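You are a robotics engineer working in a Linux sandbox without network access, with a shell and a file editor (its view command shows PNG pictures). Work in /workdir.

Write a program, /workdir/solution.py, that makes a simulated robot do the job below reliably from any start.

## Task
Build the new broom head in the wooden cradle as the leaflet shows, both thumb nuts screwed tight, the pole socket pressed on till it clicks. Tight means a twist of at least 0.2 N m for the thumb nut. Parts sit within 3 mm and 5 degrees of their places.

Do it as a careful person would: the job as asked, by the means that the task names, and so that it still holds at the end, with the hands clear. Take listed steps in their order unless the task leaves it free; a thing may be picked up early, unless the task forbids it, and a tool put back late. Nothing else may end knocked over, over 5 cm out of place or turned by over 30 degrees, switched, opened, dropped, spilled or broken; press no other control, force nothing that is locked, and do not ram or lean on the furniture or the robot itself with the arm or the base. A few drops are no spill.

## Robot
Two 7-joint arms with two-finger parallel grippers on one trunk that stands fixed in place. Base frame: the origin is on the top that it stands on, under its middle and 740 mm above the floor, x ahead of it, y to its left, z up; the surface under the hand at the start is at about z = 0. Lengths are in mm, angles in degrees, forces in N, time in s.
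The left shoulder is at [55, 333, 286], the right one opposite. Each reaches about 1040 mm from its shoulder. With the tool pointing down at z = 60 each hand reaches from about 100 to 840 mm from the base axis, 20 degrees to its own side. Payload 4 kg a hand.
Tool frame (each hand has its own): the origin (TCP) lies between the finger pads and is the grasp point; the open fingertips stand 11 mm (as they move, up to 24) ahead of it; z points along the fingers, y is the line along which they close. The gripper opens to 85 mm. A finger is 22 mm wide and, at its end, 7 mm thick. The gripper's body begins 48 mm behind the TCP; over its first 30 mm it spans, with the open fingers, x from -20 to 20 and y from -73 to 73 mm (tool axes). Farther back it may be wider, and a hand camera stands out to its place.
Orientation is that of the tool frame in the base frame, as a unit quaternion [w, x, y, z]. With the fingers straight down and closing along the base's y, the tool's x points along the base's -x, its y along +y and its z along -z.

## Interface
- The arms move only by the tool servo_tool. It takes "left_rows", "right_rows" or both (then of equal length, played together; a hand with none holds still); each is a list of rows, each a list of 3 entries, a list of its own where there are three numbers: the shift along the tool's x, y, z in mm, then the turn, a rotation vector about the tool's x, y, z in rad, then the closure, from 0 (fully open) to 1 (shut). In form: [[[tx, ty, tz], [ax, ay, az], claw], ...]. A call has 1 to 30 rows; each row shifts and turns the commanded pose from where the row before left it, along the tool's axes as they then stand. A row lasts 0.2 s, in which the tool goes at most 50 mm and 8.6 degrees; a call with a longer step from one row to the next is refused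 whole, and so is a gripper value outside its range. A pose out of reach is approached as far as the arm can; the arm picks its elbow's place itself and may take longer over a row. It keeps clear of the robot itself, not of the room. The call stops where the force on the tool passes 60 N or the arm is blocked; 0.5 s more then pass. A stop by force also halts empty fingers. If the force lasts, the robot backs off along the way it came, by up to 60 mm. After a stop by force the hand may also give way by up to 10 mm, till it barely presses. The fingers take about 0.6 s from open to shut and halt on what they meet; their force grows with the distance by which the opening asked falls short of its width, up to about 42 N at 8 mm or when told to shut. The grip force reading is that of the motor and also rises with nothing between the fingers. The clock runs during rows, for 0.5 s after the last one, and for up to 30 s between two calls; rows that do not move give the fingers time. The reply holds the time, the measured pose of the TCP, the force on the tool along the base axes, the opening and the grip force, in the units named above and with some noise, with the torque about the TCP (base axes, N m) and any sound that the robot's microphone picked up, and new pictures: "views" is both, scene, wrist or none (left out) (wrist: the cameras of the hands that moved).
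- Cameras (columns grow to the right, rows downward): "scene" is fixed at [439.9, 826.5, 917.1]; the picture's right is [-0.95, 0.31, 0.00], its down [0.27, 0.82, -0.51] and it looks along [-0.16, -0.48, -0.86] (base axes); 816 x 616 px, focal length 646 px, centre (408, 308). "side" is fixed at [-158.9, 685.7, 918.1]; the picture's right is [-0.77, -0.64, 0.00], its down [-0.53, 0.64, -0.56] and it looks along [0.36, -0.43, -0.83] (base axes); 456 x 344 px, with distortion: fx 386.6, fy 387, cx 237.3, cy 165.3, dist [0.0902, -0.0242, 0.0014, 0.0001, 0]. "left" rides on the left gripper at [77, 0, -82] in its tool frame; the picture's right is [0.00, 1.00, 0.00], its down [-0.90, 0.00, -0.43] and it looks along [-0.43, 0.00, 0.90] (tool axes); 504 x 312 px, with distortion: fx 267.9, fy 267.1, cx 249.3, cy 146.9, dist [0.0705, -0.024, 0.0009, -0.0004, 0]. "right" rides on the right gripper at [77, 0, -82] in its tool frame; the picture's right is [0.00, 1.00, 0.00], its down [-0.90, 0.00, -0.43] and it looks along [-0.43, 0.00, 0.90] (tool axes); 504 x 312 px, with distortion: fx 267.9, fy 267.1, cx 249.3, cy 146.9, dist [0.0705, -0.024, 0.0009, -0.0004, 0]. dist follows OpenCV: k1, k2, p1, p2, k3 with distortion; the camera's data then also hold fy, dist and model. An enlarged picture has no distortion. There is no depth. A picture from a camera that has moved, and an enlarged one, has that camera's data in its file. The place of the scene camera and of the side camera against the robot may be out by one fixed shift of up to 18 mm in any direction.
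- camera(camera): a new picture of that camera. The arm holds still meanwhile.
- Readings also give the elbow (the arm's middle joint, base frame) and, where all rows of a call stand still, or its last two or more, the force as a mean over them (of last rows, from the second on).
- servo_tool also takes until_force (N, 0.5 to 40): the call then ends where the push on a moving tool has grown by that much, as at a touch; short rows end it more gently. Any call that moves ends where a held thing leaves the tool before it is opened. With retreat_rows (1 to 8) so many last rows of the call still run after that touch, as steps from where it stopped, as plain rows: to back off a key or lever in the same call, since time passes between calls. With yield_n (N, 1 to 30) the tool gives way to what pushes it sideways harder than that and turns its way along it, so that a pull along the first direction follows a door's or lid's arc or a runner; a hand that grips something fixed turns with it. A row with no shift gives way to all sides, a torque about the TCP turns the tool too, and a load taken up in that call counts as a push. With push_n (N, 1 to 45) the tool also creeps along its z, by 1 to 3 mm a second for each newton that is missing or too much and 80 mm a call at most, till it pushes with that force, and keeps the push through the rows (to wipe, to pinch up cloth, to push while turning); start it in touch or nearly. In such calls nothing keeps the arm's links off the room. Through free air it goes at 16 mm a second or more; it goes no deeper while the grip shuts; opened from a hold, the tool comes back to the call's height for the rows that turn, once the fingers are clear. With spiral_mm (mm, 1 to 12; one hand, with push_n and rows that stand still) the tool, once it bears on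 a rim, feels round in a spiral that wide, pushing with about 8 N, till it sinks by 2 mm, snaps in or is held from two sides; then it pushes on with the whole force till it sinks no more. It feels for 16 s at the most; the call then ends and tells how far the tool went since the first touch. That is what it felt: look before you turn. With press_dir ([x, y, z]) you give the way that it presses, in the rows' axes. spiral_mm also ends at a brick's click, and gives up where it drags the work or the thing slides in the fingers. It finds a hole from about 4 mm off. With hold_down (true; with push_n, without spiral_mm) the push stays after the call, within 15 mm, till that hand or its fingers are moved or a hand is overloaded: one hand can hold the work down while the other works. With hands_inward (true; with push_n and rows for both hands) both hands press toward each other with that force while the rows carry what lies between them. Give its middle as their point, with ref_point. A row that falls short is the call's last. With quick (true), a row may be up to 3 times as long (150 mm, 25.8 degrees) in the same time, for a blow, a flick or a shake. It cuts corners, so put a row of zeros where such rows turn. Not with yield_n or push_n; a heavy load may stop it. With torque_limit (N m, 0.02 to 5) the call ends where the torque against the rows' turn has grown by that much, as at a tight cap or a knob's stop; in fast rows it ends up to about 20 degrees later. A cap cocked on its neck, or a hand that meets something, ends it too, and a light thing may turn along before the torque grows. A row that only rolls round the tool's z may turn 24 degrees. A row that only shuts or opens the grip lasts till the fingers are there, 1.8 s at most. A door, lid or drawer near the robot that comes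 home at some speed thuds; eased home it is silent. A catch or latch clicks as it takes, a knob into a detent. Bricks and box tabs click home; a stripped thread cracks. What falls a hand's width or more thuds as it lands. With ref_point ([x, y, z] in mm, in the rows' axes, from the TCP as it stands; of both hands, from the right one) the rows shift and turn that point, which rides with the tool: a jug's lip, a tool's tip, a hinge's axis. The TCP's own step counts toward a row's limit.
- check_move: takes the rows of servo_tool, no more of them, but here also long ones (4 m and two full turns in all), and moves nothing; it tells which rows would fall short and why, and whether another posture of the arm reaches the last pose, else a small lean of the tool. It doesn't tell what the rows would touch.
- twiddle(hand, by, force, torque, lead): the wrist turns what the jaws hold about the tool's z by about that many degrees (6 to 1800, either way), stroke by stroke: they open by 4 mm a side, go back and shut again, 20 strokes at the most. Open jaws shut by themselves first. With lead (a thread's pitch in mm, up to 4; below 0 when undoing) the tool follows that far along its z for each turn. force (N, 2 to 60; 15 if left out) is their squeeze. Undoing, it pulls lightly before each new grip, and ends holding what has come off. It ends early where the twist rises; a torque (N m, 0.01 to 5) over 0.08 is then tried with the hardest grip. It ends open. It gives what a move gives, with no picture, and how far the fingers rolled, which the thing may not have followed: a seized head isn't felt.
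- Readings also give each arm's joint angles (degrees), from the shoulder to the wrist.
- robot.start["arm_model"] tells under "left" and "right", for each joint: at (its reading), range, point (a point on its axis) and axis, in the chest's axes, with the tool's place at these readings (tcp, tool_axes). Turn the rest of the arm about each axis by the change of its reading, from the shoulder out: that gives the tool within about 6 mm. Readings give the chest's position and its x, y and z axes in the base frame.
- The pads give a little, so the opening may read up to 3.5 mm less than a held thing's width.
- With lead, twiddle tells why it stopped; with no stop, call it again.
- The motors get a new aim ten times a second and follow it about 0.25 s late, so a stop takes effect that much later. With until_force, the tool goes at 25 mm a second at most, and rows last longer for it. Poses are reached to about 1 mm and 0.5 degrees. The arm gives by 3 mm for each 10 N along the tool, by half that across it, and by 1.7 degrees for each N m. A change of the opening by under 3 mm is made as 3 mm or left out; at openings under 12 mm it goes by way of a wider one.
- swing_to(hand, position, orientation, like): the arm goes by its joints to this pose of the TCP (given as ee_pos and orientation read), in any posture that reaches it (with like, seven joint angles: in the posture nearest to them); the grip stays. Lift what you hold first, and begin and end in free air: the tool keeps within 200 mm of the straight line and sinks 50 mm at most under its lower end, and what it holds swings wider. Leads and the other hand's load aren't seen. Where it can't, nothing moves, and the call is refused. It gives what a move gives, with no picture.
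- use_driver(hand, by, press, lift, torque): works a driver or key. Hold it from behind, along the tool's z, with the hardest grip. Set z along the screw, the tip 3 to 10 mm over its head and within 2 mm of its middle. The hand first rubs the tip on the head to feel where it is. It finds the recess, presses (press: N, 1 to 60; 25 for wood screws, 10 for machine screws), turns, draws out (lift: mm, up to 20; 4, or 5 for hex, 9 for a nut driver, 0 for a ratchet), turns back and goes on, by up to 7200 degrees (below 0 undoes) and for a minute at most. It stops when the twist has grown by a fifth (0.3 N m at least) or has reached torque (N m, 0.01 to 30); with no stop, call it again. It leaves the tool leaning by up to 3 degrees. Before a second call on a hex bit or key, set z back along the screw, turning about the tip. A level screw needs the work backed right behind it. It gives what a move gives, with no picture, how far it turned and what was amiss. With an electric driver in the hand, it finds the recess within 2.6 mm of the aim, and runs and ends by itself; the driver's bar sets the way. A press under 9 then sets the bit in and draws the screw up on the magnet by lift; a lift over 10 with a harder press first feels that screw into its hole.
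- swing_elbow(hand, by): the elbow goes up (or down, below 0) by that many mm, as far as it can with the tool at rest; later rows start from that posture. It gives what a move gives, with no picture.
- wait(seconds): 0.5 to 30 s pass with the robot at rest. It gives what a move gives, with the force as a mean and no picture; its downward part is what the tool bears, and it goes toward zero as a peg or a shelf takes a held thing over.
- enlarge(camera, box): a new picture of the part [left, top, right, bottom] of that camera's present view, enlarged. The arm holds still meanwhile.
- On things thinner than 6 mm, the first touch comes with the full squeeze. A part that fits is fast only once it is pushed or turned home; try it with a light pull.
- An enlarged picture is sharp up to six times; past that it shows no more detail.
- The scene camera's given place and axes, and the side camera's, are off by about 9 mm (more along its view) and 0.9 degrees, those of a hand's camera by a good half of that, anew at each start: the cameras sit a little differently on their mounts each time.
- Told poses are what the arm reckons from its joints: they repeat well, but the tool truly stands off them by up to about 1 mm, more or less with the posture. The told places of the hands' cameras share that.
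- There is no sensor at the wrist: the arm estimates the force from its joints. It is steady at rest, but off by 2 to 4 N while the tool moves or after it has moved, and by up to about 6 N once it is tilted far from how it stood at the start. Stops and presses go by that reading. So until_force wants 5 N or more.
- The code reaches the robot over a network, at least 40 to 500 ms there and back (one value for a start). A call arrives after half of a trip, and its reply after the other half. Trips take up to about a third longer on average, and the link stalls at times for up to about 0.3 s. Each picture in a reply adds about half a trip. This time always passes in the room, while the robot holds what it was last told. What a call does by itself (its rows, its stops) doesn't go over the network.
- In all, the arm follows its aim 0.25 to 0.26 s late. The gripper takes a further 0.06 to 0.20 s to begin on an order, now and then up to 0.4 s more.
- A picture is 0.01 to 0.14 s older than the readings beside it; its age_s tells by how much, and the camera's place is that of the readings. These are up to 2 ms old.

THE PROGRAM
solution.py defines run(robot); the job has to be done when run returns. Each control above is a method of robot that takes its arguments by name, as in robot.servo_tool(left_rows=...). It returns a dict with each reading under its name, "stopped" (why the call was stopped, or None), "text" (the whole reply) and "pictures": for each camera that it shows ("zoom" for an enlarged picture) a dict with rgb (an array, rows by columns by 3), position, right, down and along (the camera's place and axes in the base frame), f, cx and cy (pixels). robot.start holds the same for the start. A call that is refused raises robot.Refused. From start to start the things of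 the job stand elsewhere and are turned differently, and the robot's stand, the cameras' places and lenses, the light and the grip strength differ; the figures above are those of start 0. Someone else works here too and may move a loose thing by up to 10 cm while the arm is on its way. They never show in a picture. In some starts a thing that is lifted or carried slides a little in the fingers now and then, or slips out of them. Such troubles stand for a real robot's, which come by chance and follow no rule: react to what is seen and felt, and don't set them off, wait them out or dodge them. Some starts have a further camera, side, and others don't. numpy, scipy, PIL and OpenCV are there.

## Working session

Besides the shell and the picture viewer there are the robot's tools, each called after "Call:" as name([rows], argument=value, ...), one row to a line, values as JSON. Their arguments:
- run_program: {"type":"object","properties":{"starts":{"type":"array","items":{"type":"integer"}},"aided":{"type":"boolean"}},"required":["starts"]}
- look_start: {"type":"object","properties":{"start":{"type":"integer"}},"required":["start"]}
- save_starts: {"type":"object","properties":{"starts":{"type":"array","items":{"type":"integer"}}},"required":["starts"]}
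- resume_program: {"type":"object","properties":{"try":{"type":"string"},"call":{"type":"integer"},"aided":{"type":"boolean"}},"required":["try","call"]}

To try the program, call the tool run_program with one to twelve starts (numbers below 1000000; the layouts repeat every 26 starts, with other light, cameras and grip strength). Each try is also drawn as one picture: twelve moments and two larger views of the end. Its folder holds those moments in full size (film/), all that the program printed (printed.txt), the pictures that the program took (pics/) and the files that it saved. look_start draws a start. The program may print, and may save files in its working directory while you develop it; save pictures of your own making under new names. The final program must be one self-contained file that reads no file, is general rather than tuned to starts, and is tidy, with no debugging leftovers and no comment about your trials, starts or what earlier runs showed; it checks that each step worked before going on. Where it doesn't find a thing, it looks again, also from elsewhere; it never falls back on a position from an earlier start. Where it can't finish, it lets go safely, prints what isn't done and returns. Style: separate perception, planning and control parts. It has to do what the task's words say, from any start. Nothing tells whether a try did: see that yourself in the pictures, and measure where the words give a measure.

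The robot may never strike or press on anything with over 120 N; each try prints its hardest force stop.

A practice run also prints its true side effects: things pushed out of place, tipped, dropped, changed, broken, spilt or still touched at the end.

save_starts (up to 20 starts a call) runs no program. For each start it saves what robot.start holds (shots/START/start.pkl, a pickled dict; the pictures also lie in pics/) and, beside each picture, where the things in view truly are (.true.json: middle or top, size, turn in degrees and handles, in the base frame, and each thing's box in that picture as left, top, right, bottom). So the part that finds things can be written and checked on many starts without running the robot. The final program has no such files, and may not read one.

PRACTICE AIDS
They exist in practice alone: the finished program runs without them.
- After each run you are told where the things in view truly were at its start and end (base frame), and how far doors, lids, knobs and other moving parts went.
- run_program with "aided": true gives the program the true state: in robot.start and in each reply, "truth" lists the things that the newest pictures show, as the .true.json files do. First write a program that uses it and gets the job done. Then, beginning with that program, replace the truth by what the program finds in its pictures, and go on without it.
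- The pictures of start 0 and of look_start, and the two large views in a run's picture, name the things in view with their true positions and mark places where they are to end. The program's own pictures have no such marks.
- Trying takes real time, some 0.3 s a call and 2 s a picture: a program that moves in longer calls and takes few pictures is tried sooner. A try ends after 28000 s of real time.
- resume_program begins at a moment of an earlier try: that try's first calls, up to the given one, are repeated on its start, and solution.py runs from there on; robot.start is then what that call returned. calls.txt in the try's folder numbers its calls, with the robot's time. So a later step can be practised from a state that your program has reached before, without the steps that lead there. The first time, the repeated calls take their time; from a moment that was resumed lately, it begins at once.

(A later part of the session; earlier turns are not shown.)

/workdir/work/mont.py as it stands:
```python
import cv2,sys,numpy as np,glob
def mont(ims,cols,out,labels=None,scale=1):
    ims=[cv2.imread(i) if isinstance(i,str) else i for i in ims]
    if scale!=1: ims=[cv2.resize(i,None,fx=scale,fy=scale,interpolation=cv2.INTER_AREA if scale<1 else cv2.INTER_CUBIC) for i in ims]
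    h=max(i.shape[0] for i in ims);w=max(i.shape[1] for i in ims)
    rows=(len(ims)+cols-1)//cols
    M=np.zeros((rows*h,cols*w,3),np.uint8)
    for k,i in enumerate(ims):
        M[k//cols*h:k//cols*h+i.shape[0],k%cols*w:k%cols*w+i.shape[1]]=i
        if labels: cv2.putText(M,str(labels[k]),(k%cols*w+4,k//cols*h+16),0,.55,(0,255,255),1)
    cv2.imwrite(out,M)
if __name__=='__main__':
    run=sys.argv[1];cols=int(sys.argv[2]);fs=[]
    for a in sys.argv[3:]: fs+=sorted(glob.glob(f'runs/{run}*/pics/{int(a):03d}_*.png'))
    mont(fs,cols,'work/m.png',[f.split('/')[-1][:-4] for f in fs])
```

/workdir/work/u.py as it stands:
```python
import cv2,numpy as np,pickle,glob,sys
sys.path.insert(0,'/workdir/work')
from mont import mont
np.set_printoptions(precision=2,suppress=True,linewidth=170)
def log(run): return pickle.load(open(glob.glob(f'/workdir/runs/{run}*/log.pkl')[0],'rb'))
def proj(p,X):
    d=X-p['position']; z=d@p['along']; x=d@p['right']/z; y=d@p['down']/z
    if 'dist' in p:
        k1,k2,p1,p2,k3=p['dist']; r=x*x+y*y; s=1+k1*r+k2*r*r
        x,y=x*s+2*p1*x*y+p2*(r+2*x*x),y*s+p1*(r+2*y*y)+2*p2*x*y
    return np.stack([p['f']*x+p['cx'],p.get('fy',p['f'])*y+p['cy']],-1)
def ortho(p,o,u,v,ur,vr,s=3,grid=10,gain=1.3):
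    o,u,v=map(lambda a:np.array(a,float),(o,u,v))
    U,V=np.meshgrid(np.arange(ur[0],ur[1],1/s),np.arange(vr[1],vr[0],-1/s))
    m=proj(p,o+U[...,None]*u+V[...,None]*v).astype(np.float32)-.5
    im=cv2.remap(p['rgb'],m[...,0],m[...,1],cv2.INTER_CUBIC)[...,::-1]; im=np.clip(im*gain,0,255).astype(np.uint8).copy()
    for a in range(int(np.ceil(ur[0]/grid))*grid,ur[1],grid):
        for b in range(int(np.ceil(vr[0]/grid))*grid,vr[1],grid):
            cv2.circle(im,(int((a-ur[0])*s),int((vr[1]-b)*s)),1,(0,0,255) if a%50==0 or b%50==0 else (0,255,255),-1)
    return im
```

View /workdir/start0/pics/000_scene.png

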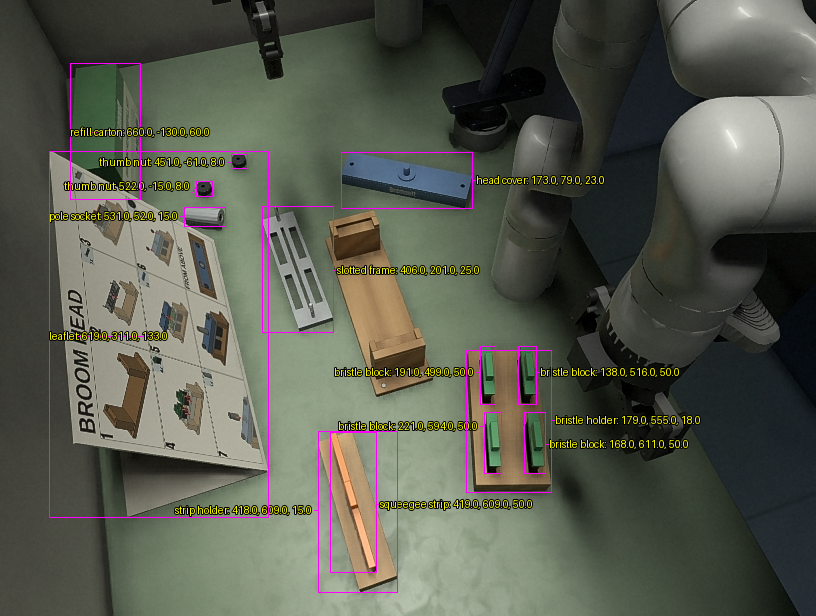

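View /workdir/work/lay.png

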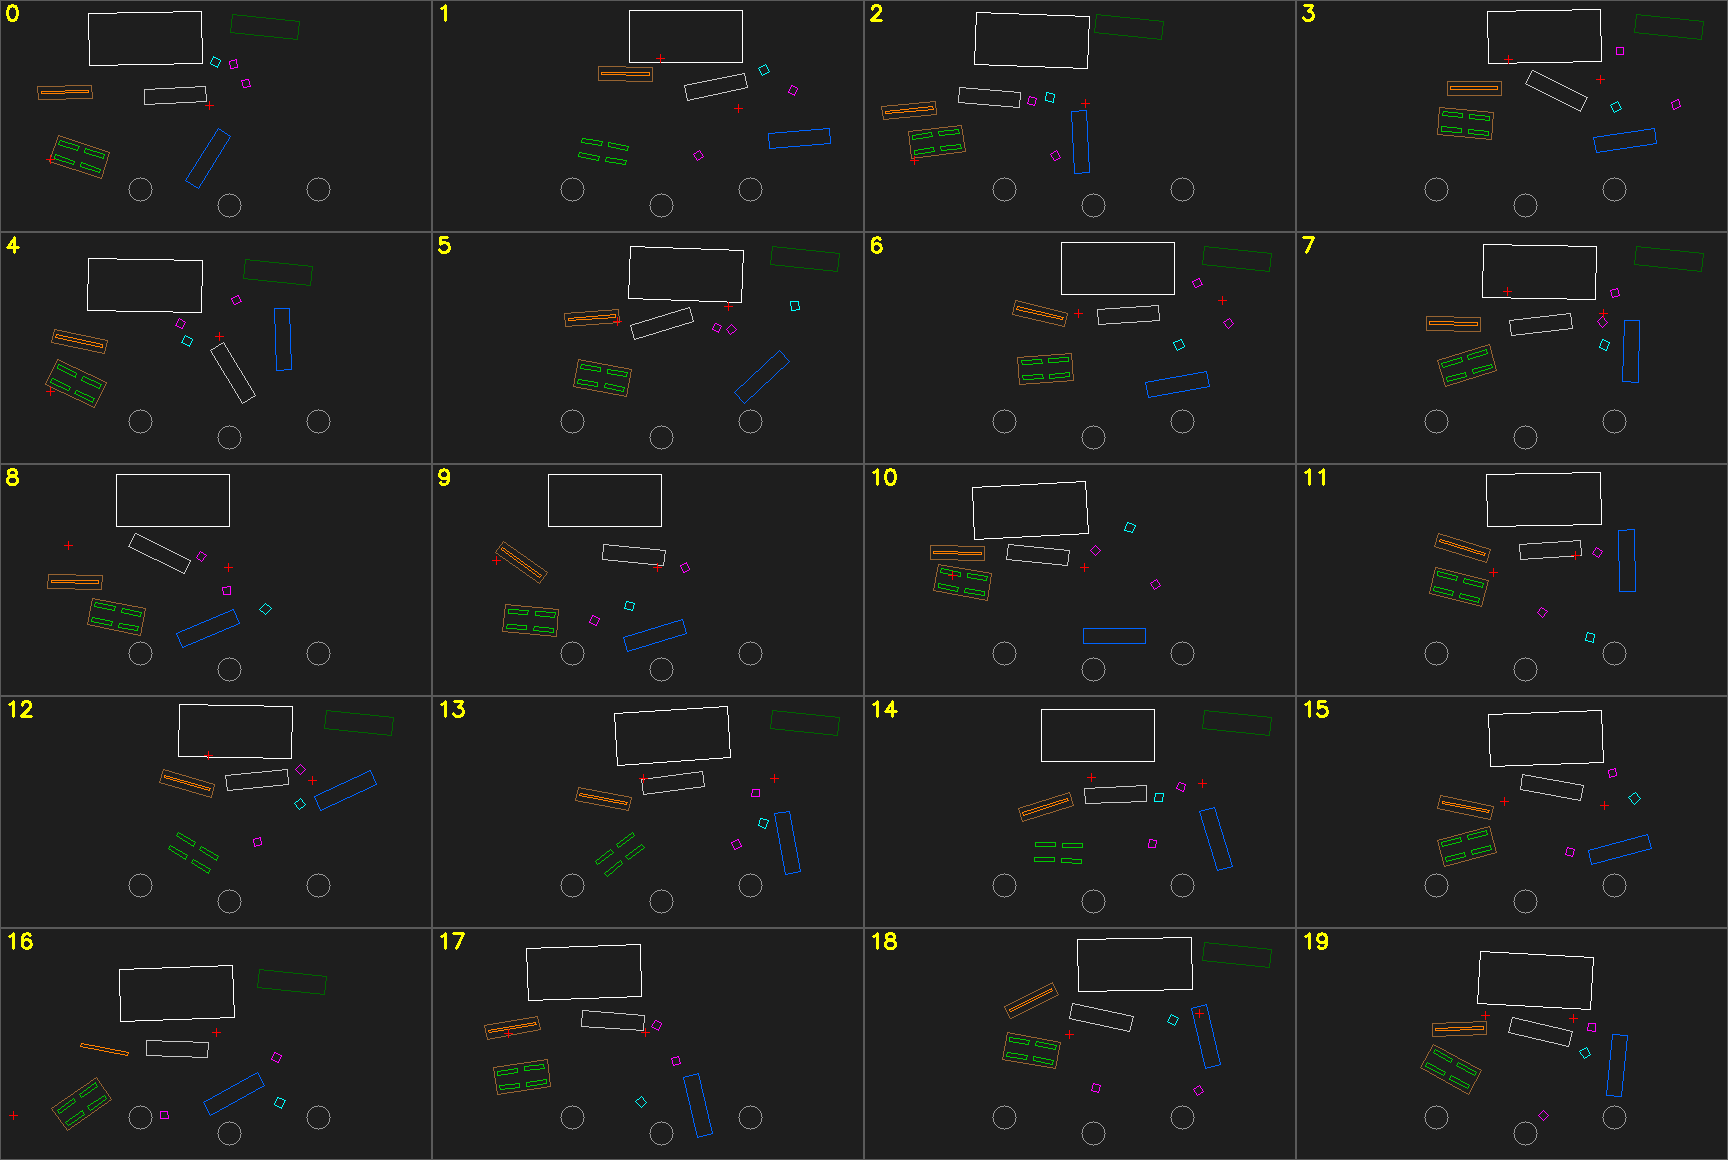

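```bash
cd /workdir; ls runs/007*/ runs/007*/pics | head -120; cat runs/007*/calls.txt | cut -c1-150 | head -100; cat solution.py | tail -60
```

```text
runs/007_start0/:
calls.txt
film
film.png
log.pkl
pics
printed.txt
solution.py

runs/007_start0/pics:
031_scene.json
031_scene.png
033_left.json
033_left.png
036_left.json
036_left.png
039_left.json
039_left.png
042_left.json
042_left.png
046_right.json
046_right.png
047_zoom.json
047_zoom.png
051_right.json
051_right.png
054_right.json
054_right.png
055_zoom.json
055_zoom.png
058_right.json
058_right.png
060_right.json
060_right.png
061_zoom.json
061_zoom.png
064_zoom.json
064_zoom.png
065_zoom.json
065_zoom.png
068_zoom.json
068_zoom.png
071_zoom.json
071_zoom.png
074_zoom.json
074_zoom.png
077_zoom.json
077_zoom.png
079_right.json
079_right.png
1 2.3 s servo_tool
2 9.7 s swing_to
3 9.7 s enlarge
4 12.8 s servo_tool
5 12.8 s enlarge
6 14.2 s servo_tool
7 14.3 s enlarge
8 19.0 s swing_to
9 20.4 s servo_tool
10 22.7 s servo_tool
11 24.2 s servo_tool
12 26.5 s servo_tool
13 28.4 s swing_to
14 32.5 s servo_tool
15 33.5 s servo_tool
16 35.0 s servo_tool
17 35.1 s camera
18 39.7 s swing_to
19 39.7 s camera
20 42.7 s servo_tool
21 44.6 s servo_tool
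22 44.6 s camera
23 47.6 s servo_tool
24 47.7 s camera
25 52.4 s swing_to
26 52.5 s camera
27 54.0 s servo_tool
28 54.1 s camera
29 59.6 s servo_tool
30 59.7 s camera
31 60.7 s servo_tool
32 62.0 s servo_tool
33 62.1 s camera
34 65.5 s swing_to
35 67.8 s swing_to
36 67.9 s camera
37 67.9 s enlarge
38 69.1 s servo_tool
39 71.5 s servo_tool
40 71.6 s camera
41 72.8 s servo_tool
42 75.3 s servo_tool
43 75.4 s camera
44 75.5 s enlarge
45 83.4 s swing_to
46 83.5 s camera
47 85.1 s servo_tool
48 85.1 s camera
49 85.2 s enlarge
50 88.9 s servo_tool
51 88.9 s enlarge
52 89.0 s enlarge
53 96.8 s servo_tool
54 96.8 s enlarge
55 159.1 s twiddle
56 159.2 s enlarge
57 230.4 s twiddle
58 230.5 s enlarge
59 269.5 s twiddle
60 269.6 s enlarge
61 270.8 s servo_tool
62 270.8 s camera
    if say: print(h,'t',o['clock'],'at',p1,'err',np.round(p1-p,1),np.round(np.degrees(Rot.from_matrix(R1@Rm.T).as_rotvec()),2),'F',o[h+'_ft_force'],'w',o[h+'_gripper_width'],o[h+'_grip_force'],o['stopped'],o[h+'_joint angles'])
    return o
def quat(Rm):
    q=Rot.from_matrix(Rm).as_quat(); return [float(q[3]),float(q[0]),float(q[1]),float(q[2])]
MOUNT_R=np.array([[0,1,0],[-.9026,0,-.4305],[-.4305,0,.9026]]).T; MOUNT_T=np.array([77,0,-82.])
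class Arm:
    def __init__(s,R,h): s.R=R;s.h=h;s.g=0;s.sync()
    def sync(s): s.p,s.M=pose(s.R,s.h)
    def say(s,tag,o):
        h=s.h;p1,R1=pose(s.R,h)
        extra=[l for l in o['text'].split('\n') if not l.startswith(('left','right','clock','chest','hardest','stops so','stopped'))]
        print(tag,h,'t',o['clock'],'at',p1,'err',np.round(p1-s.p,1),np.round(np.degrees(Rot.from_matrix(R1@s.M.T).as_rotvec()),1),'F',o[h+'_ft_force'],'w',o[h+'_gripper_width'],o[h+'_grip_force'],(o['stopped'] or '')[:75],*extra)
    def go(s,p=None,M=None,step=30,astep=8,tag='go',still=0,**k):
        p=s.p if p is None else np.array(p,float);M=s.M if M is None else M
        rows=rows_to(s.p,s.M,p,M,s.g,step,astep)+[[[0,0,0],[0,0,0],s.g]]*still
        for i in range(0,len(rows),30):
            o=s.R.servo_tool(**{s.h+'_rows':rows[i:i+30]},**k)
            if o['stopped']: break
        s.p,s.M=p,M;s.say(tag,o)
        if o['stopped'] or 'push_n' in k: s.sync()
        return o
    def dz(s,d,**k): return s.go(s.p+[0,0,d],**k)
    def grip(s,w,tag='grip'): s.g=float(np.clip(1-w/85,0,1)); return s.go(tag=tag)
    def swing(s,p,M,like=None):
        k={} if like is None else dict(like=like)
        o=s.R.swing_to(hand=s.h,position=[float(x) for x in p],orientation=quat(M),**k);s.p,s.M=np.array(p,float),M;s.say('swing',o);print('   ',o[s.h+'_joint angles']);return o
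    def look(s,eye,at,dn,like=None):
        z=np.array(at,float)-eye;z/=np.linalg.norm(z);x=np.cross(dn,z);x/=np.linalg.norm(x);C=np.c_[x,np.cross(z,x),z];M=C@MOUNT_R.T
        return s.swing(np.array(eye)-M@MOUNT_T,M,like)
    def pic(s,box=None):
        return s.R.camera(camera=s.h) if box is None else s.R.enlarge(camera=s.h,box=box)
def truth(R,name):
    return [t for t in R.last.get('truth',[]) if t['name']==name]
def zoom_at(R,X,r):
    p=R.start['pictures']['scene'];d=np.array(X)-p['position'];z=d@p['along'];u=p['cx']+p['f']*d@p['right']/z;v=p['cy']+p['f']*d@p['down']/z;s=r*p['f']/z
    try: R.enlarge(camera='scene',box=[int(max(0,u-s*1.32)),int(max(0,v-s)),int(min(815,u+s*1.32)),int(min(615,v+s))])
    except R.Refused as e: print(e)
def fr(z,x):
    z=np.array(z,float);z/=np.linalg.norm(z);y=np.cross(z,x);y/=np.linalg.norm(y);return np.c_[np.cross(y,z),y,z]
def run(robot):
    R=Rec(robot); t=time.time(); L=Arm(R,'left'); Q=Arm(R,'right'); Z=[126,69,378,225]
    C=np.array([299.4,309.2,0]); cy=-90.15; u=np.array([np.cos(np.radians(cy)),np.sin(np.radians(cy)),0]); v=np.array([-u[1],u[0],0]); up=np.array([0,0,1.])
    try:
        L.g=1; R.start['pictures']['scene']=R.camera(camera='scene')['pictures']['scene']
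        L.swing(C+up*200,down(cy+180),[0,0,0,130,0,40,-90]); L.pic(); L.go(C+up*160,step=8); L.pic()
        o=L.go(C+up*110,step=2,until_force=6); L.pic()
        if L.p[2]>120: L.go(still=4,push_n=10,spiral_mm=3); L.go(C*[1,1,0]*0+[L.p[0],L.p[1],110],step=2,until_force=8)
        L.grip(72); L.dz(100); L.pic(); L.swing([200,620,330],down(180),[-50,5,0,95,0,80,-110])
        N=np.array([451,-61,0.])
        Q.swing(N+up*130,down(200),[35,30,0,90,0,60,120]); Q.pic(); Q.pic(Z); print(truth(R,'thumb nut')); Q.grip(50); Q.go(N+up*26,step=12); Q.pic(); Q.grip(0); Q.dz(150,step=15); Q.pic(); Q.pic([168,120,336,224])
        P=C+u*102
        Q.swing(P+up*190,down(100),[65,30,0,70,0,80,-140]); Q.pic(); Q.go(P+up*160,step=6); Q.pic();Q.pic([168,120,336,224])
        Q.go(P+up*135,step=1.5,until_force=5); Q.pic([168,120,336,224]); zoom_at(R,P+up*120,70)
        Q.go(still=4,push_n=8,spiral_mm=3); zoom_at(R,P+up*120,70)
        for i in range(4):
            o=R.twiddle(hand='right',by=1800,force=20,torque=0.4,lead=1); Q.say('twiddle',o); print(o['right_joint angles'],o['right_moment'],round(time.time()-t)); zoom_at(R,P+up*120,70)
            if 'twist' in o['text']: break
        Q.sync(); Q.g=.4; Q.dz(80); Q.pic()
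        print(time.time()-t)
    finally: dump()
```

```bash
cd /workdir; python3 work/mont.py 007 3 33 36 39 42 46 47 51 54 55 58 60 61 64 77 79
```

```text
(no output)
```

View /workdir/work/m.png

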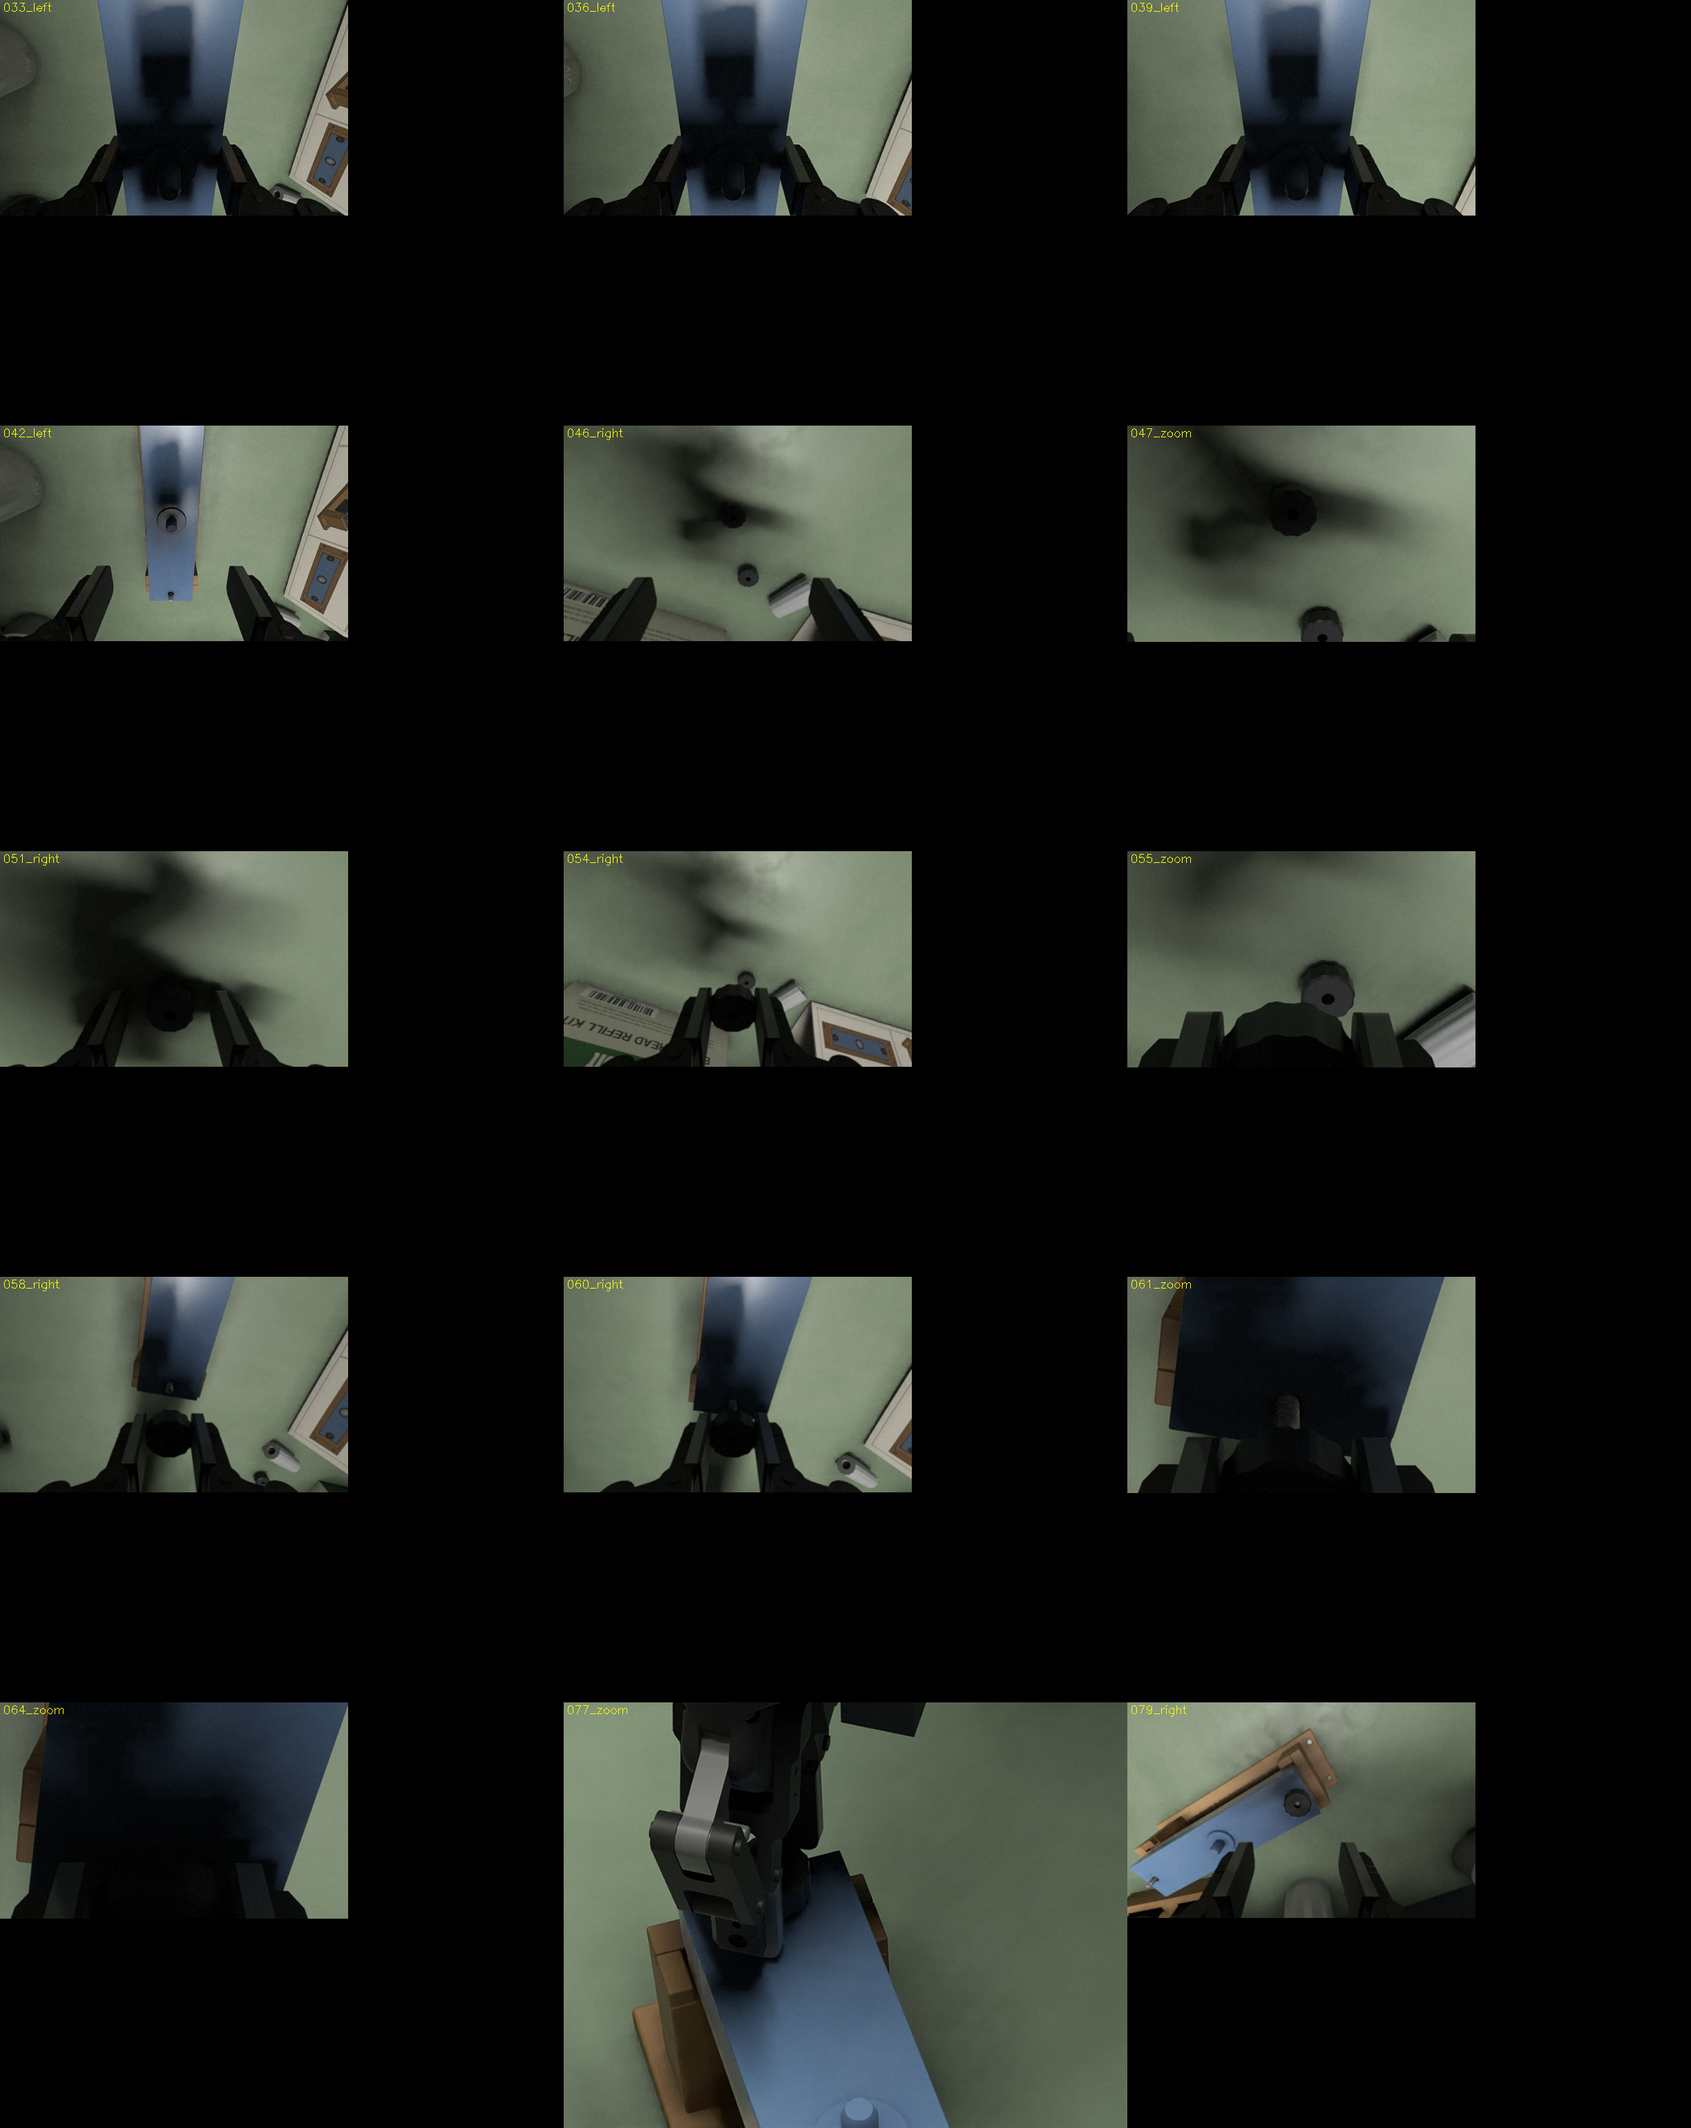

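```bash
cd /workdir; python3 -c "
import pickle,numpy as np
for s in (0,1,16):
    d=pickle.load(open(f'shots/{s}/start.pkl','rb'))
    if s==0:
        print(d.keys())
        for h in ('left','right'):
            m=d['arm_model'][h]
            for k,v in m.items():
                if k=='joints':
                    for j in v: print(j)
                else: print(k,v)
        print({k:v for k,v in d['arm_model'].items() if k not in ('left','right')})
    print(d['chest position'],d['chest axes'])
for s in range(20):
    d=pickle.load(open(f'shots/{s}/start.pkl','rb'))
    print(s,d['chest position'],d['left_ee_pos'],d['left_joint angles'],d['right_ee_pos'],d['right_joint angles'], list(d['pictures']))
"; python3 - <<'E'
import sys; sys.path.insert(0,'/workdir/work')
from u import *
L=log('007')
for n,k,o in L:
    if n=='twiddle' or (n=='servo_tool' and ('spiral_mm' in k or 'until_force' in k)): print(n,{a:b for a,b in k.items() if 'rows' not in a},'\n',o['text'],'\n',[a for a in o],'\n')
E
```

```text
dict_keys(['stopped', 'text', 'clock', 'left_ee_pos', 'left_orientation', 'left_ft_force', 'left_moment', 'left_gripper_width', 'left_grip_force', 'left_joint angles', 'left_elbow', 'right_ee_pos', 'right_orientation', 'right_ft_force', 'right_moment', 'right_gripper_width', 'right_grip_force', 'right_joint angles', 'right_elbow', 'chest position', 'chest axes', 'pictures', 'arm_model'])
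at [-56.88, 5.47, 16.7, 95.92, -1.58, 78.91, -106.08]
range [[-175.0, 175.0], [-126.0, 126.0], [-175.0, 175.0], [2.0, 145.0], [-175.0, 175.0], [-117.0, 117.0], [-175.0, 175.0]]
point [[60.0, 330.0, -128.3], [55.5, 332.9, 0.0], [61.1, 353.2, 209.5], [78.2, 368.2, 418.7], [141.3, 562.8, 378.2], [170.4, 662.5, 357.7], [170.5, 662.3, 190.3]]
axis [[0.0, 0.0, -1.0], [-0.8375, 0.5464, 0.0], [0.0521, 0.0798, 0.9955], [-0.9585, 0.2838, 0.0274], [0.2735, 0.9423, -0.1934], [-0.9604, 0.2788, 0.0003], [-0.0006, -0.0009, -1.0]]
slides [False, False, False, False, False, False, False]
tcp [170.4, 662.2, 48.2]
tool_axes [[-1.0, 0.0019, 0.0006], [0.0019, 1.0, -0.0009], [-0.0006, -0.0009, -1.0]]
at [53.7, 27.56, 2.1, 65.48, -0.98, 87.02, 128.22]
range [[-175.0, 175.0], [-126.0, 126.0], [-175.0, 175.0], [2.0, 145.0], [-175.0, 175.0], [-117.0, 117.0], [-175.0, 175.0]]
point [[60.0, -330.0, -128.3], [64.3, -333.2, 0.0], [127.1, -258.5, 186.5], [179.7, -176.1, 372.9], [303.5, -8.6, 361.8], [368.8, 74.6, 356.2], [368.5, 74.6, 188.8]]
axis [[0.0, 0.0, 1.0], [-0.8059, 0.592, 0.0], [-0.2739, -0.3729, -0.8865], [-0.7861, 0.6178, -0.017], [-0.6178, -0.7846, 0.0528], [-0.7857, 0.6186, 0.0002], [0.0006, 0.0005, 1.0]]
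slides [False, False, False, False, False, False, False]
tcp [368.4, 74.5, 46.7]
tool_axes [[-1.0, -0.0001, 0.0006], [-0.0001, 1.0, -0.0005], [-0.0006, -0.0005, -1.0]]
{}
[-0.1, 0.0, 285.8] [[1.0, 0.0, 0.0], [0.0, 1.0, 0.0], [0.0, 0.0, 1.0]]
[-0.0, 0.0, 285.8] [[1.0, 0.0, 0.0], [0.0, 1.0, 0.0], [0.0, 0.0, 1.0]]
[0.2, 0.0, 285.8] [[1.0, 0.0, 0.0], [0.0, 1.0, 0.0], [0.0, 0.0, 1.0]]
0 [-0.1, 0.0, 285.8] [170.3, 662.2, 334.1] [-56.9, 5.5, 16.7, 95.9, -1.6, 78.9, -106.1] [368.4, 74.3, 332.6] [53.7, 27.6, 2.1, 65.5, -1.0, 87.0, 128.2] ['scene', 'right', 'left', 'side']
1 [-0.0, 0.0, 285.8] [543.1, 4.5, 314.5] [29.4, 40.2, -11.2, 47.5, 7.2, 92.8, 142.4] [359.8, -285.4, 361.5] [113.0, -30.9, 67.2, 99.3, 28.3, 93.1, 132.9] ['scene', 'right', 'left', 'side']
2 [-0.1, -0.0, 285.6] [167.0, 661.9, 326.6] [-49.3, 5.5, 25.8, 97.5, -2.5, 77.6, -104.4] [375.1, 31.1, 280.7] [51.3, 24.5, 4.0, 79.9, -1.7, 75.7, 132.6] ['scene', 'right', 'left', 'side']
3 [0.3, -0.1, 285.8] [540.0, 62.9, 298.9] [17.8, 36.1, -23.1, 60.0, 13.4, 86.2, 142.2] [466.9, -278.5, 278.5] [-39.0, 33.9, -75.3, 92.1, 33.2, 80.0, 140.1] ['scene', 'right', 'left', 'side']
4 [-0.0, 0.0, 285.8] [169.1, 662.8, 359.2] [-48.9, 4.8, 25.8, 92.2, -2.2, 83.4, -105.2] [374.4, 36.4, 308.1] [49.6, 24.2, 0.7, 75.3, -0.3, 80.5, 131.1] ['scene', 'right', 'left', 'side']
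5 [-0.1, -0.0, 285.8] [429.5, 163.8, 315.3] [-17.5, 23.8, -61.1, 87.9, 20.9, 80.7, 135.0] [483.6, -249.1, 290.9] [-31.0, 33.1, -69.4, 86.6, 30.8, 81.7, 140.4] ['scene', 'right', 'left', 'side']
6 [-0.1, 0.2, 285.8] [456.4, 57.1, 375.7] [22.4, 24.9, -20.9, 63.6, 8.6, 92.9, 138.9] [507.7, -478.0, 295.7] [12.8, 28.0, 50.7, 80.7, -21.6, 81.3, -142.2] ['scene', 'right', 'left', 'side']
7 [-0.1, 0.1, 285.7] [539.4, 65.7, 309.1] [16.2, 36.2, -26.7, 58.8, 15.4, 88.1, 141.3] [460.0, -289.4, 342.4] [-42.8, 33.8, -84.4, 84.2, 33.7, 91.7, 140.6] ['scene', 'right', 'left', 'side']
8 [-0.1, -0.0, 285.7] [458.5, 595.0, 292.5] [-15.0, 25.3, 29.6, 79.2, -12.4, 78.8, -135.4] [376.5, 5.5, 344.5] [47.6, 20.4, 1.7, 74.3, -0.6, 85.2, 134.0] ['scene', 'right', 'left', 'side']
9 [0.0, 0.2, 286.1] [403.7, 609.7, 349.6] [-22.1, 18.4, 25.1, 77.6, -7.7, 85.6, -133.4] [375.9, 14.2, 344.2] [50.0, 21.3, 4.2, 73.1, -1.5, 85.7, 134.0] ['scene', 'right', 'left', 'side']
10 [0.1, 0.1, 285.9] [345.4, 523.8, 376.6] [-16.8, 3.9, 19.3, 89.8, -1.3, 86.5, -143.9] [375.1, 32.8, 368.5] [51.4, 23.2, 4.2, 65.8, -1.7, 91.1, 132.4] ['scene', 'right', 'left', 'side']
11 [-0.0, -0.0, 285.8] [356.4, 120.2, 377.3] [11.7, 8.3, -27.6, 85.7, 3.8, 87.0, 140.7] [420.4, -186.7, 340.9] [-13.6, 15.5, -46.2, 87.3, 11.2, 82.0, 146.9] ['scene', 'right', 'left', 'side']
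12 [-0.1, 0.1, 285.8] [538.2, 79.0, 294.2] [13.5, 35.6, -28.4, 63.0, 16.2, 84.9, 141.3] [447.3, -308.5, 313.9] [-48.1, 36.5, -88.7, 90.9, 36.6, 88.5, 138.6] ['scene', 'right', 'left', 'side']
13 [0.0, -0.0, 285.7] [455.0, 67.2, 363.1] [7.8, 28.4, -46.2, 67.0, 20.1, 92.2, 130.5] [455.6, -417.6, 352.6] [38.8, 24.3, 78.3, 85.2, -23.7, 89.5, -141.3] ['scene', 'right', 'left', 'side']
14 [0.1, 0.1, 286.1] [459.6, 8.0, 380.7] [29.7, 29.8, -18.5, 54.5, 9.2, 96.9, 135.0] [436.2, -404.8, 312.9] [35.5, 15.4, 61.0, 94.9, -13.8, 77.8, -152.4] ['scene', 'right', 'left', 'side']
15 [-0.0, -0.0, 285.8] [367.7, 79.4, 329.0] [25.6, 13.0, -17.0, 88.3, 3.8, 79.2, 137.2] [353.8, -293.0, 361.5] [111.1, -31.6, 65.3, 100.1, 28.5, 93.8, 132.6] ['scene', 'right', 'left', 'side']
16 [0.2, 0.0, 285.8] [64.3, 801.3, 301.9] [-77.2, 23.1, 19.0, 79.2, -7.5, 79.0, -83.8] [373.7, 47.3, 271.7] [49.7, 26.5, -0.7, 78.5, 0.3, 75.1, 129.5] ['scene', 'right', 'left', 'side']
17 [-0.0, 0.0, 285.8] [368.2, 566.2, 330.5] [-21.9, 10.9, 19.5, 90.5, -3.7, 79.3, -138.4] [371.4, 61.0, 283.5] [51.6, 27.2, 0.5, 75.1, -0.2, 77.7, 128.9] ['scene', 'right', 'left', 'side']
18 [0.0, -0.0, 285.9] [365.6, 88.9, 344.7] [24.4, 11.5, -17.2, 87.1, 3.4, 81.8, 138.3] [442.6, -394.4, 346.6] [36.1, 14.8, 60.2, 88.8, -12.9, 83.9, -155.3] ['scene', 'right', 'left', 'side']
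19 [-0.1, -0.1, 285.8] [435.5, 147.7, 357.9] [3.4, 17.0, -31.3, 79.6, 8.7, 85.8, 145.8] [424.6, -176.0, 363.2] [-12.5, 16.6, -48.1, 82.3, 12.3, 86.5, 144.9] ['scene', 'right', 'left', 'side']
servo_tool {'until_force': 6} 
 clock: 59.6
left_ee_pos: [300.0, 309.6, 116.4]
left_orientation: [-0.001, 0.708, 0.706, 0.001]
left_ft_force: [1.3, -0.9, -0.7]
left_moment: [0.03, 0.19, 0.08]
left_gripper_width: 55.9
left_grip_force: 42.1
left_joint angles: [3.2, 11.6, -1.8, 138.5, 0.9, 30.0, -95.5]
left_elbow: [144.0, 331.0, 698.1]
right_ee_pos: [368.2, -149.7, 330.3]
right_orientation: [-0.001, 0.0, 1.0, 0.0]
right_ft_force: [-1.1, 1.1, 1.0]
right_moment: [-0.18, -0.21, -0.07]
right_gripper_width: 85.3
right_grip_force: 0.1
right_joint angles: [34.2, 6.7, 4.7, 95.1, -0.6, 78.3, 150.6]
right_elbow: [104.2, -307.0, 704.0]
left joints allow a turn about the tool's z of: [360.0, -180.0]
chest position: [-0.1, 0.0, 285.8]
chest axes: [[1.0, 0.0, 0.0], [0.0, 1.0, 0.0], [0.0, 0.0, 1.0]]
stopped in row 25 (left hand): the force on the tool changed by as much as was asked; the commanded pose now lies on the row's line, as far along as the tool got 
 ['stopped', 'text', 'clock', 'left_ee_pos', 'left_orientation', 'left_ft_force', 'left_moment', 'left_gripper_width', 'left_grip_force', 'left_joint angles', 'left_elbow', 'right_ee_pos', 'right_orientation', 'right_ft_force', 'right_moment', 'right_gripper_width', 'right_grip_force', 'right_joint angles', 'right_elbow', "left joints allow a turn about the tool's z of", 'chest position', 'chest axes', 'stopped in row 25 (left hand)', 'truth', 'pictures'] 

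servo_tool {'until_force': 5} 
 clock: 88.9
left_ee_pos: [199.8, 619.8, 329.7]
left_orientation: [0.001, 0.001, 1.0, -0.003]
left_ft_force: [1.6, -1.2, 0.2]
left_moment: [0.07, 0.26, 0.25]
left_gripper_width: 72.3
left_grip_force: 0.0
left_joint angles: [-53.8, 1.9, 11.4, 100.5, -0.6, 77.9, -114.6]
left_elbow: [64.2, 345.0, 706.0]
right_ee_pos: [298.8, 207.1, 143.7]
right_orientation: [0.001, 0.644, 0.765, 0.001]
right_ft_force: [0.1, -0.3, 1.3]
right_moment: [-0.04, -0.08, 0.06]
right_gripper_width: 26.8
right_grip_force: 41.5
right_joint angles: [40.9, 59.7, -62.4, 67.1, 51.2, 80.1, 3.0]
right_elbow: [338.0, -101.0, 503.0]
right joints allow a turn about the tool's z of: [240.0, -180.0]
chest position: [-0.1, 0.0, 285.8]
chest axes: [[1.0, 0.0, 0.0], [0.0, 1.0, 0.0], [0.0, 0.0, 1.0]]
stopped in row 15 (right hand): the force on the tool changed by as much as was asked; the commanded pose now lies on the row's line, as far along as the tool got 
 ['stopped', 'text', 'clock', 'left_ee_pos', 'left_orientation', 'left_ft_force', 'left_moment', 'left_gripper_width', 'left_grip_force', 'left_joint angles', 'left_elbow', 'right_ee_pos', 'right_orientation', 'right_ft_force', 'right_moment', 'right_gripper_width', 'right_grip_force', 'right_joint angles', 'right_elbow', "right joints allow a turn about the tool's z of", 'chest position', 'chest axes', 'stopped in row 15 (right hand)', 'truth', 'pictures'] 

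servo_tool {'push_n': 8, 'spiral_mm': 3} 
 clock: 96.8
left_ee_pos: [199.8, 619.8, 329.7]
left_orientation: [0.001, 0.001, 1.0, -0.003]
left_ft_force: [1.6, -1.1, 0.3]
left_mean force: [1.64, -1.13, 0.27]
left_moment: [0.06, 0.26, 0.24]
left_gripper_width: 72.3
left_grip_force: 0.0
left_joint angles: [-53.8, 1.9, 11.4, 100.5, -0.6, 77.9, -114.6]
left_elbow: [64.2, 345.0, 706.0]
right_ee_pos: [298.6, 208.7, 143.1]
right_orientation: [0.003, 0.643, 0.766, -0.003]
right_ft_force: [-0.4, -1.5, 1.5]
right_mean force: [1.55, 0.09, 7.98]
right_moment: [0.08, -0.21, -0.07]
right_gripper_width: 26.8
right_grip_force: 41.3
right_joint angles: [41.6, 59.7, -61.2, 66.0, 50.2, 80.4, 4.0]
right_elbow: [334.9, -96.8, 503.1]
right joints allow a turn about the tool's z of: [240.0, -180.0]
the right tool went since the first touch: [0.0, 1.8, -0.6]
chest position: [-0.1, 0.0, 285.8]
chest axes: [[1.0, 0.0, 0.0], [0.0, 1.0, 0.0], [0.0, 0.0, 1.0]]
stopped in row 5 (right hand): it sank and bears again, or is held from two sides; the commanded pose is now the measured one 
 ['stopped', 'text', 'clock', 'left_ee_pos', 'left_orientation', 'left_ft_force', 'left_mean force', 'left_moment', 'left_gripper_width', 'left_grip_force', 'left_joint angles', 'left_elbow', 'right_ee_pos', 'right_orientation', 'right_ft_force', 'right_mean force', 'right_moment', 'right_gripper_width', 'right_grip_force', 'right_joint angles', 'right_elbow', "right joints allow a turn about the tool's z of", 'the right tool went since the first touch', 'chest position', 'chest axes', 'stopped in row 5 (right hand)', 'truth', 'pictures'] 

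twiddle {'hand': 'right', 'by': 1800, 'force': 20, 'torque': 0.4, 'lead': 1} 
 clock: 159.1
left_ee_pos: [199.8, 619.8, 329.7]
left_orientation: [0.001, 0.001, 1.0, -0.003]
left_ft_force: [1.6, -1.0, 0.3]
left_mean force: [1.61, -1.06, 0.31]
left_moment: [0.07, 0.25, 0.25]
left_gripper_width: 72.3
left_grip_force: 0.1
left_joint angles: [-53.7, 1.9, 11.4, 100.5, -0.6, 77.9, -114.6]
left_elbow: [64.2, 345.0, 706.0]
right_ee_pos: [298.4, 208.7, 140.1]
right_orientation: [0.004, -0.497, 0.868, 0.005]
right_ft_force: [-0.4, 0.5, 0.5]
right_mean force: [-0.48, 0.59, 0.36]
right_moment: [-0.06, -0.12, -0.16]
right_gripper_width: 40.3
right_grip_force: 0.0
right_joint angles: [79.1, 46.9, 26.6, 70.1, -21.0, 66.9, -172.4]
right_elbow: [124.1, -28.0, 571.0]
chest position: [-0.1, 0.0, 285.8]
chest axes: [[1.0, 0.0, 0.0], [0.0, 1.0, 0.0], [0.0, 0.0, 1.0]]
fingers rolled: 940.0
strokes: 6 
 ['stopped', 'text', 'clock', 'left_ee_pos', 'left_orientation', 'left_ft_force', 'left_mean force', 'left_moment', 'left_gripper_width', 'left_grip_force', 'left_joint angles', 'left_elbow', 'right_ee_pos', 'right_orientation', 'right_ft_force', 'right_mean force', 'right_moment', 'right_gripper_width', 'right_grip_force', 'right_joint angles', 'right_elbow', 'chest position', 'chest axes', 'fingers rolled', 'strokes', 'truth', 'pictures'] 

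twiddle {'hand': 'right', 'by': 1800, 'force': 20, 'torque': 0.4, 'lead': 1} 
 clock: 230.4
left_ee_pos: [199.8, 619.8, 329.7]
left_orientation: [0.001, 0.001, 1.0, -0.003]
left_ft_force: [1.6, -0.9, 0.4]
left_mean force: [1.64, -0.93, 0.4]
left_moment: [0.04, 0.27, 0.25]
left_gripper_width: 72.3
left_grip_force: 0.1
left_joint angles: [-53.7, 1.9, 11.5, 100.5, -0.6, 77.9, -114.6]
left_elbow: [64.2, 345.0, 706.0]
right_ee_pos: [298.1, 208.0, 138.6]
right_orientation: [0.006, -0.492, 0.871, -0.002]
right_ft_force: [-0.6, -0.2, 0.6]
right_mean force: [-0.25, -0.13, 0.21]
right_moment: [0.03, -0.16, -0.11]
right_gripper_width: 40.3
right_grip_force: 0.0
right_joint angles: [81.0, 47.6, 29.9, 70.0, -22.9, 67.7, -172.0]
right_elbow: [115.0, -22.0, 567.0]
chest position: [-0.1, 0.0, 285.8]
chest axes: [[1.0, 0.0, 0.0], [0.0, 1.0, 0.0], [0.0, 0.0, 1.0]]
fingers rolled: 900.0
strokes: 6 
 ['stopped', 'text', 'clock', 'left_ee_pos', 'left_orientation', 'left_ft_force', 'left_mean force', 'left_moment', 'left_gripper_width', 'left_grip_force', 'left_joint angles', 'left_elbow', 'right_ee_pos', 'right_orientation', 'right_ft_force', 'right_mean force', 'right_moment', 'right_gripper_width', 'right_grip_force', 'right_joint angles', 'right_elbow', 'chest position', 'chest axes', 'fingers rolled', 'strokes', 'truth', 'pictures'] 

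twiddle {'hand': 'right', 'by': 1800, 'force': 20, 'torque': 0.4, 'lead': 1} 
 clock: 269.5
left_ee_pos: [199.8, 619.8, 329.7]
left_orientation: [0.001, 0.001, 1.0, -0.003]
left_ft_force: [1.7, -0.9, 0.6]
left_mean force: [1.64, -0.96, 0.55]
left_moment: [0.05, 0.27, 0.25]
left_gripper_width: 72.3
left_grip_force: 0.0
left_joint angles: [-53.6, 1.9, 11.5, 100.5, -0.6, 77.9, -114.6]
left_elbow: [64.2, 345.0, 706.0]
right_ee_pos: [299.0, 206.3, 137.9]
right_orientation: [-0.001, 0.962, -0.274, 0.01]
right_ft_force: [0.1, 1.5, -0.5]
right_mean force: [0.19, 1.37, -0.44]
right_moment: [-0.21, 0.07, -0.08]
right_gripper_width: 39.3
right_grip_force: 0.1
right_joint angles: [71.0, 45.7, 9.0, 69.5, -5.9, 65.0, -94.1]
right_elbow: [163.8, -47.0, 578.9]
chest position: [-0.1, 0.0, 285.8]
chest axes: [[1.0, 0.0, 0.0], [0.0, 1.0, 0.0], [0.0, 0.0, 1.0]]
fingers rolled: 322.0
strokes: 4
stopped: the twist at the wrist rose to the torque asked for 
 ['stopped', 'text', 'clock', 'left_ee_pos', 'left_orientation', 'left_ft_force', 'left_mean force', 'left_moment', 'left_gripper_width', 'left_grip_force', 'left_joint angles', 'left_elbow', 'right_ee_pos', 'right_orientation', 'right_ft_force', 'right_mean force', 'right_moment', 'right_gripper_width', 'right_grip_force', 'right_joint angles', 'right_elbow', 'chest position', 'chest axes', 'fingers rolled', 'strokes', 'truth', 'pictures'] 
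```

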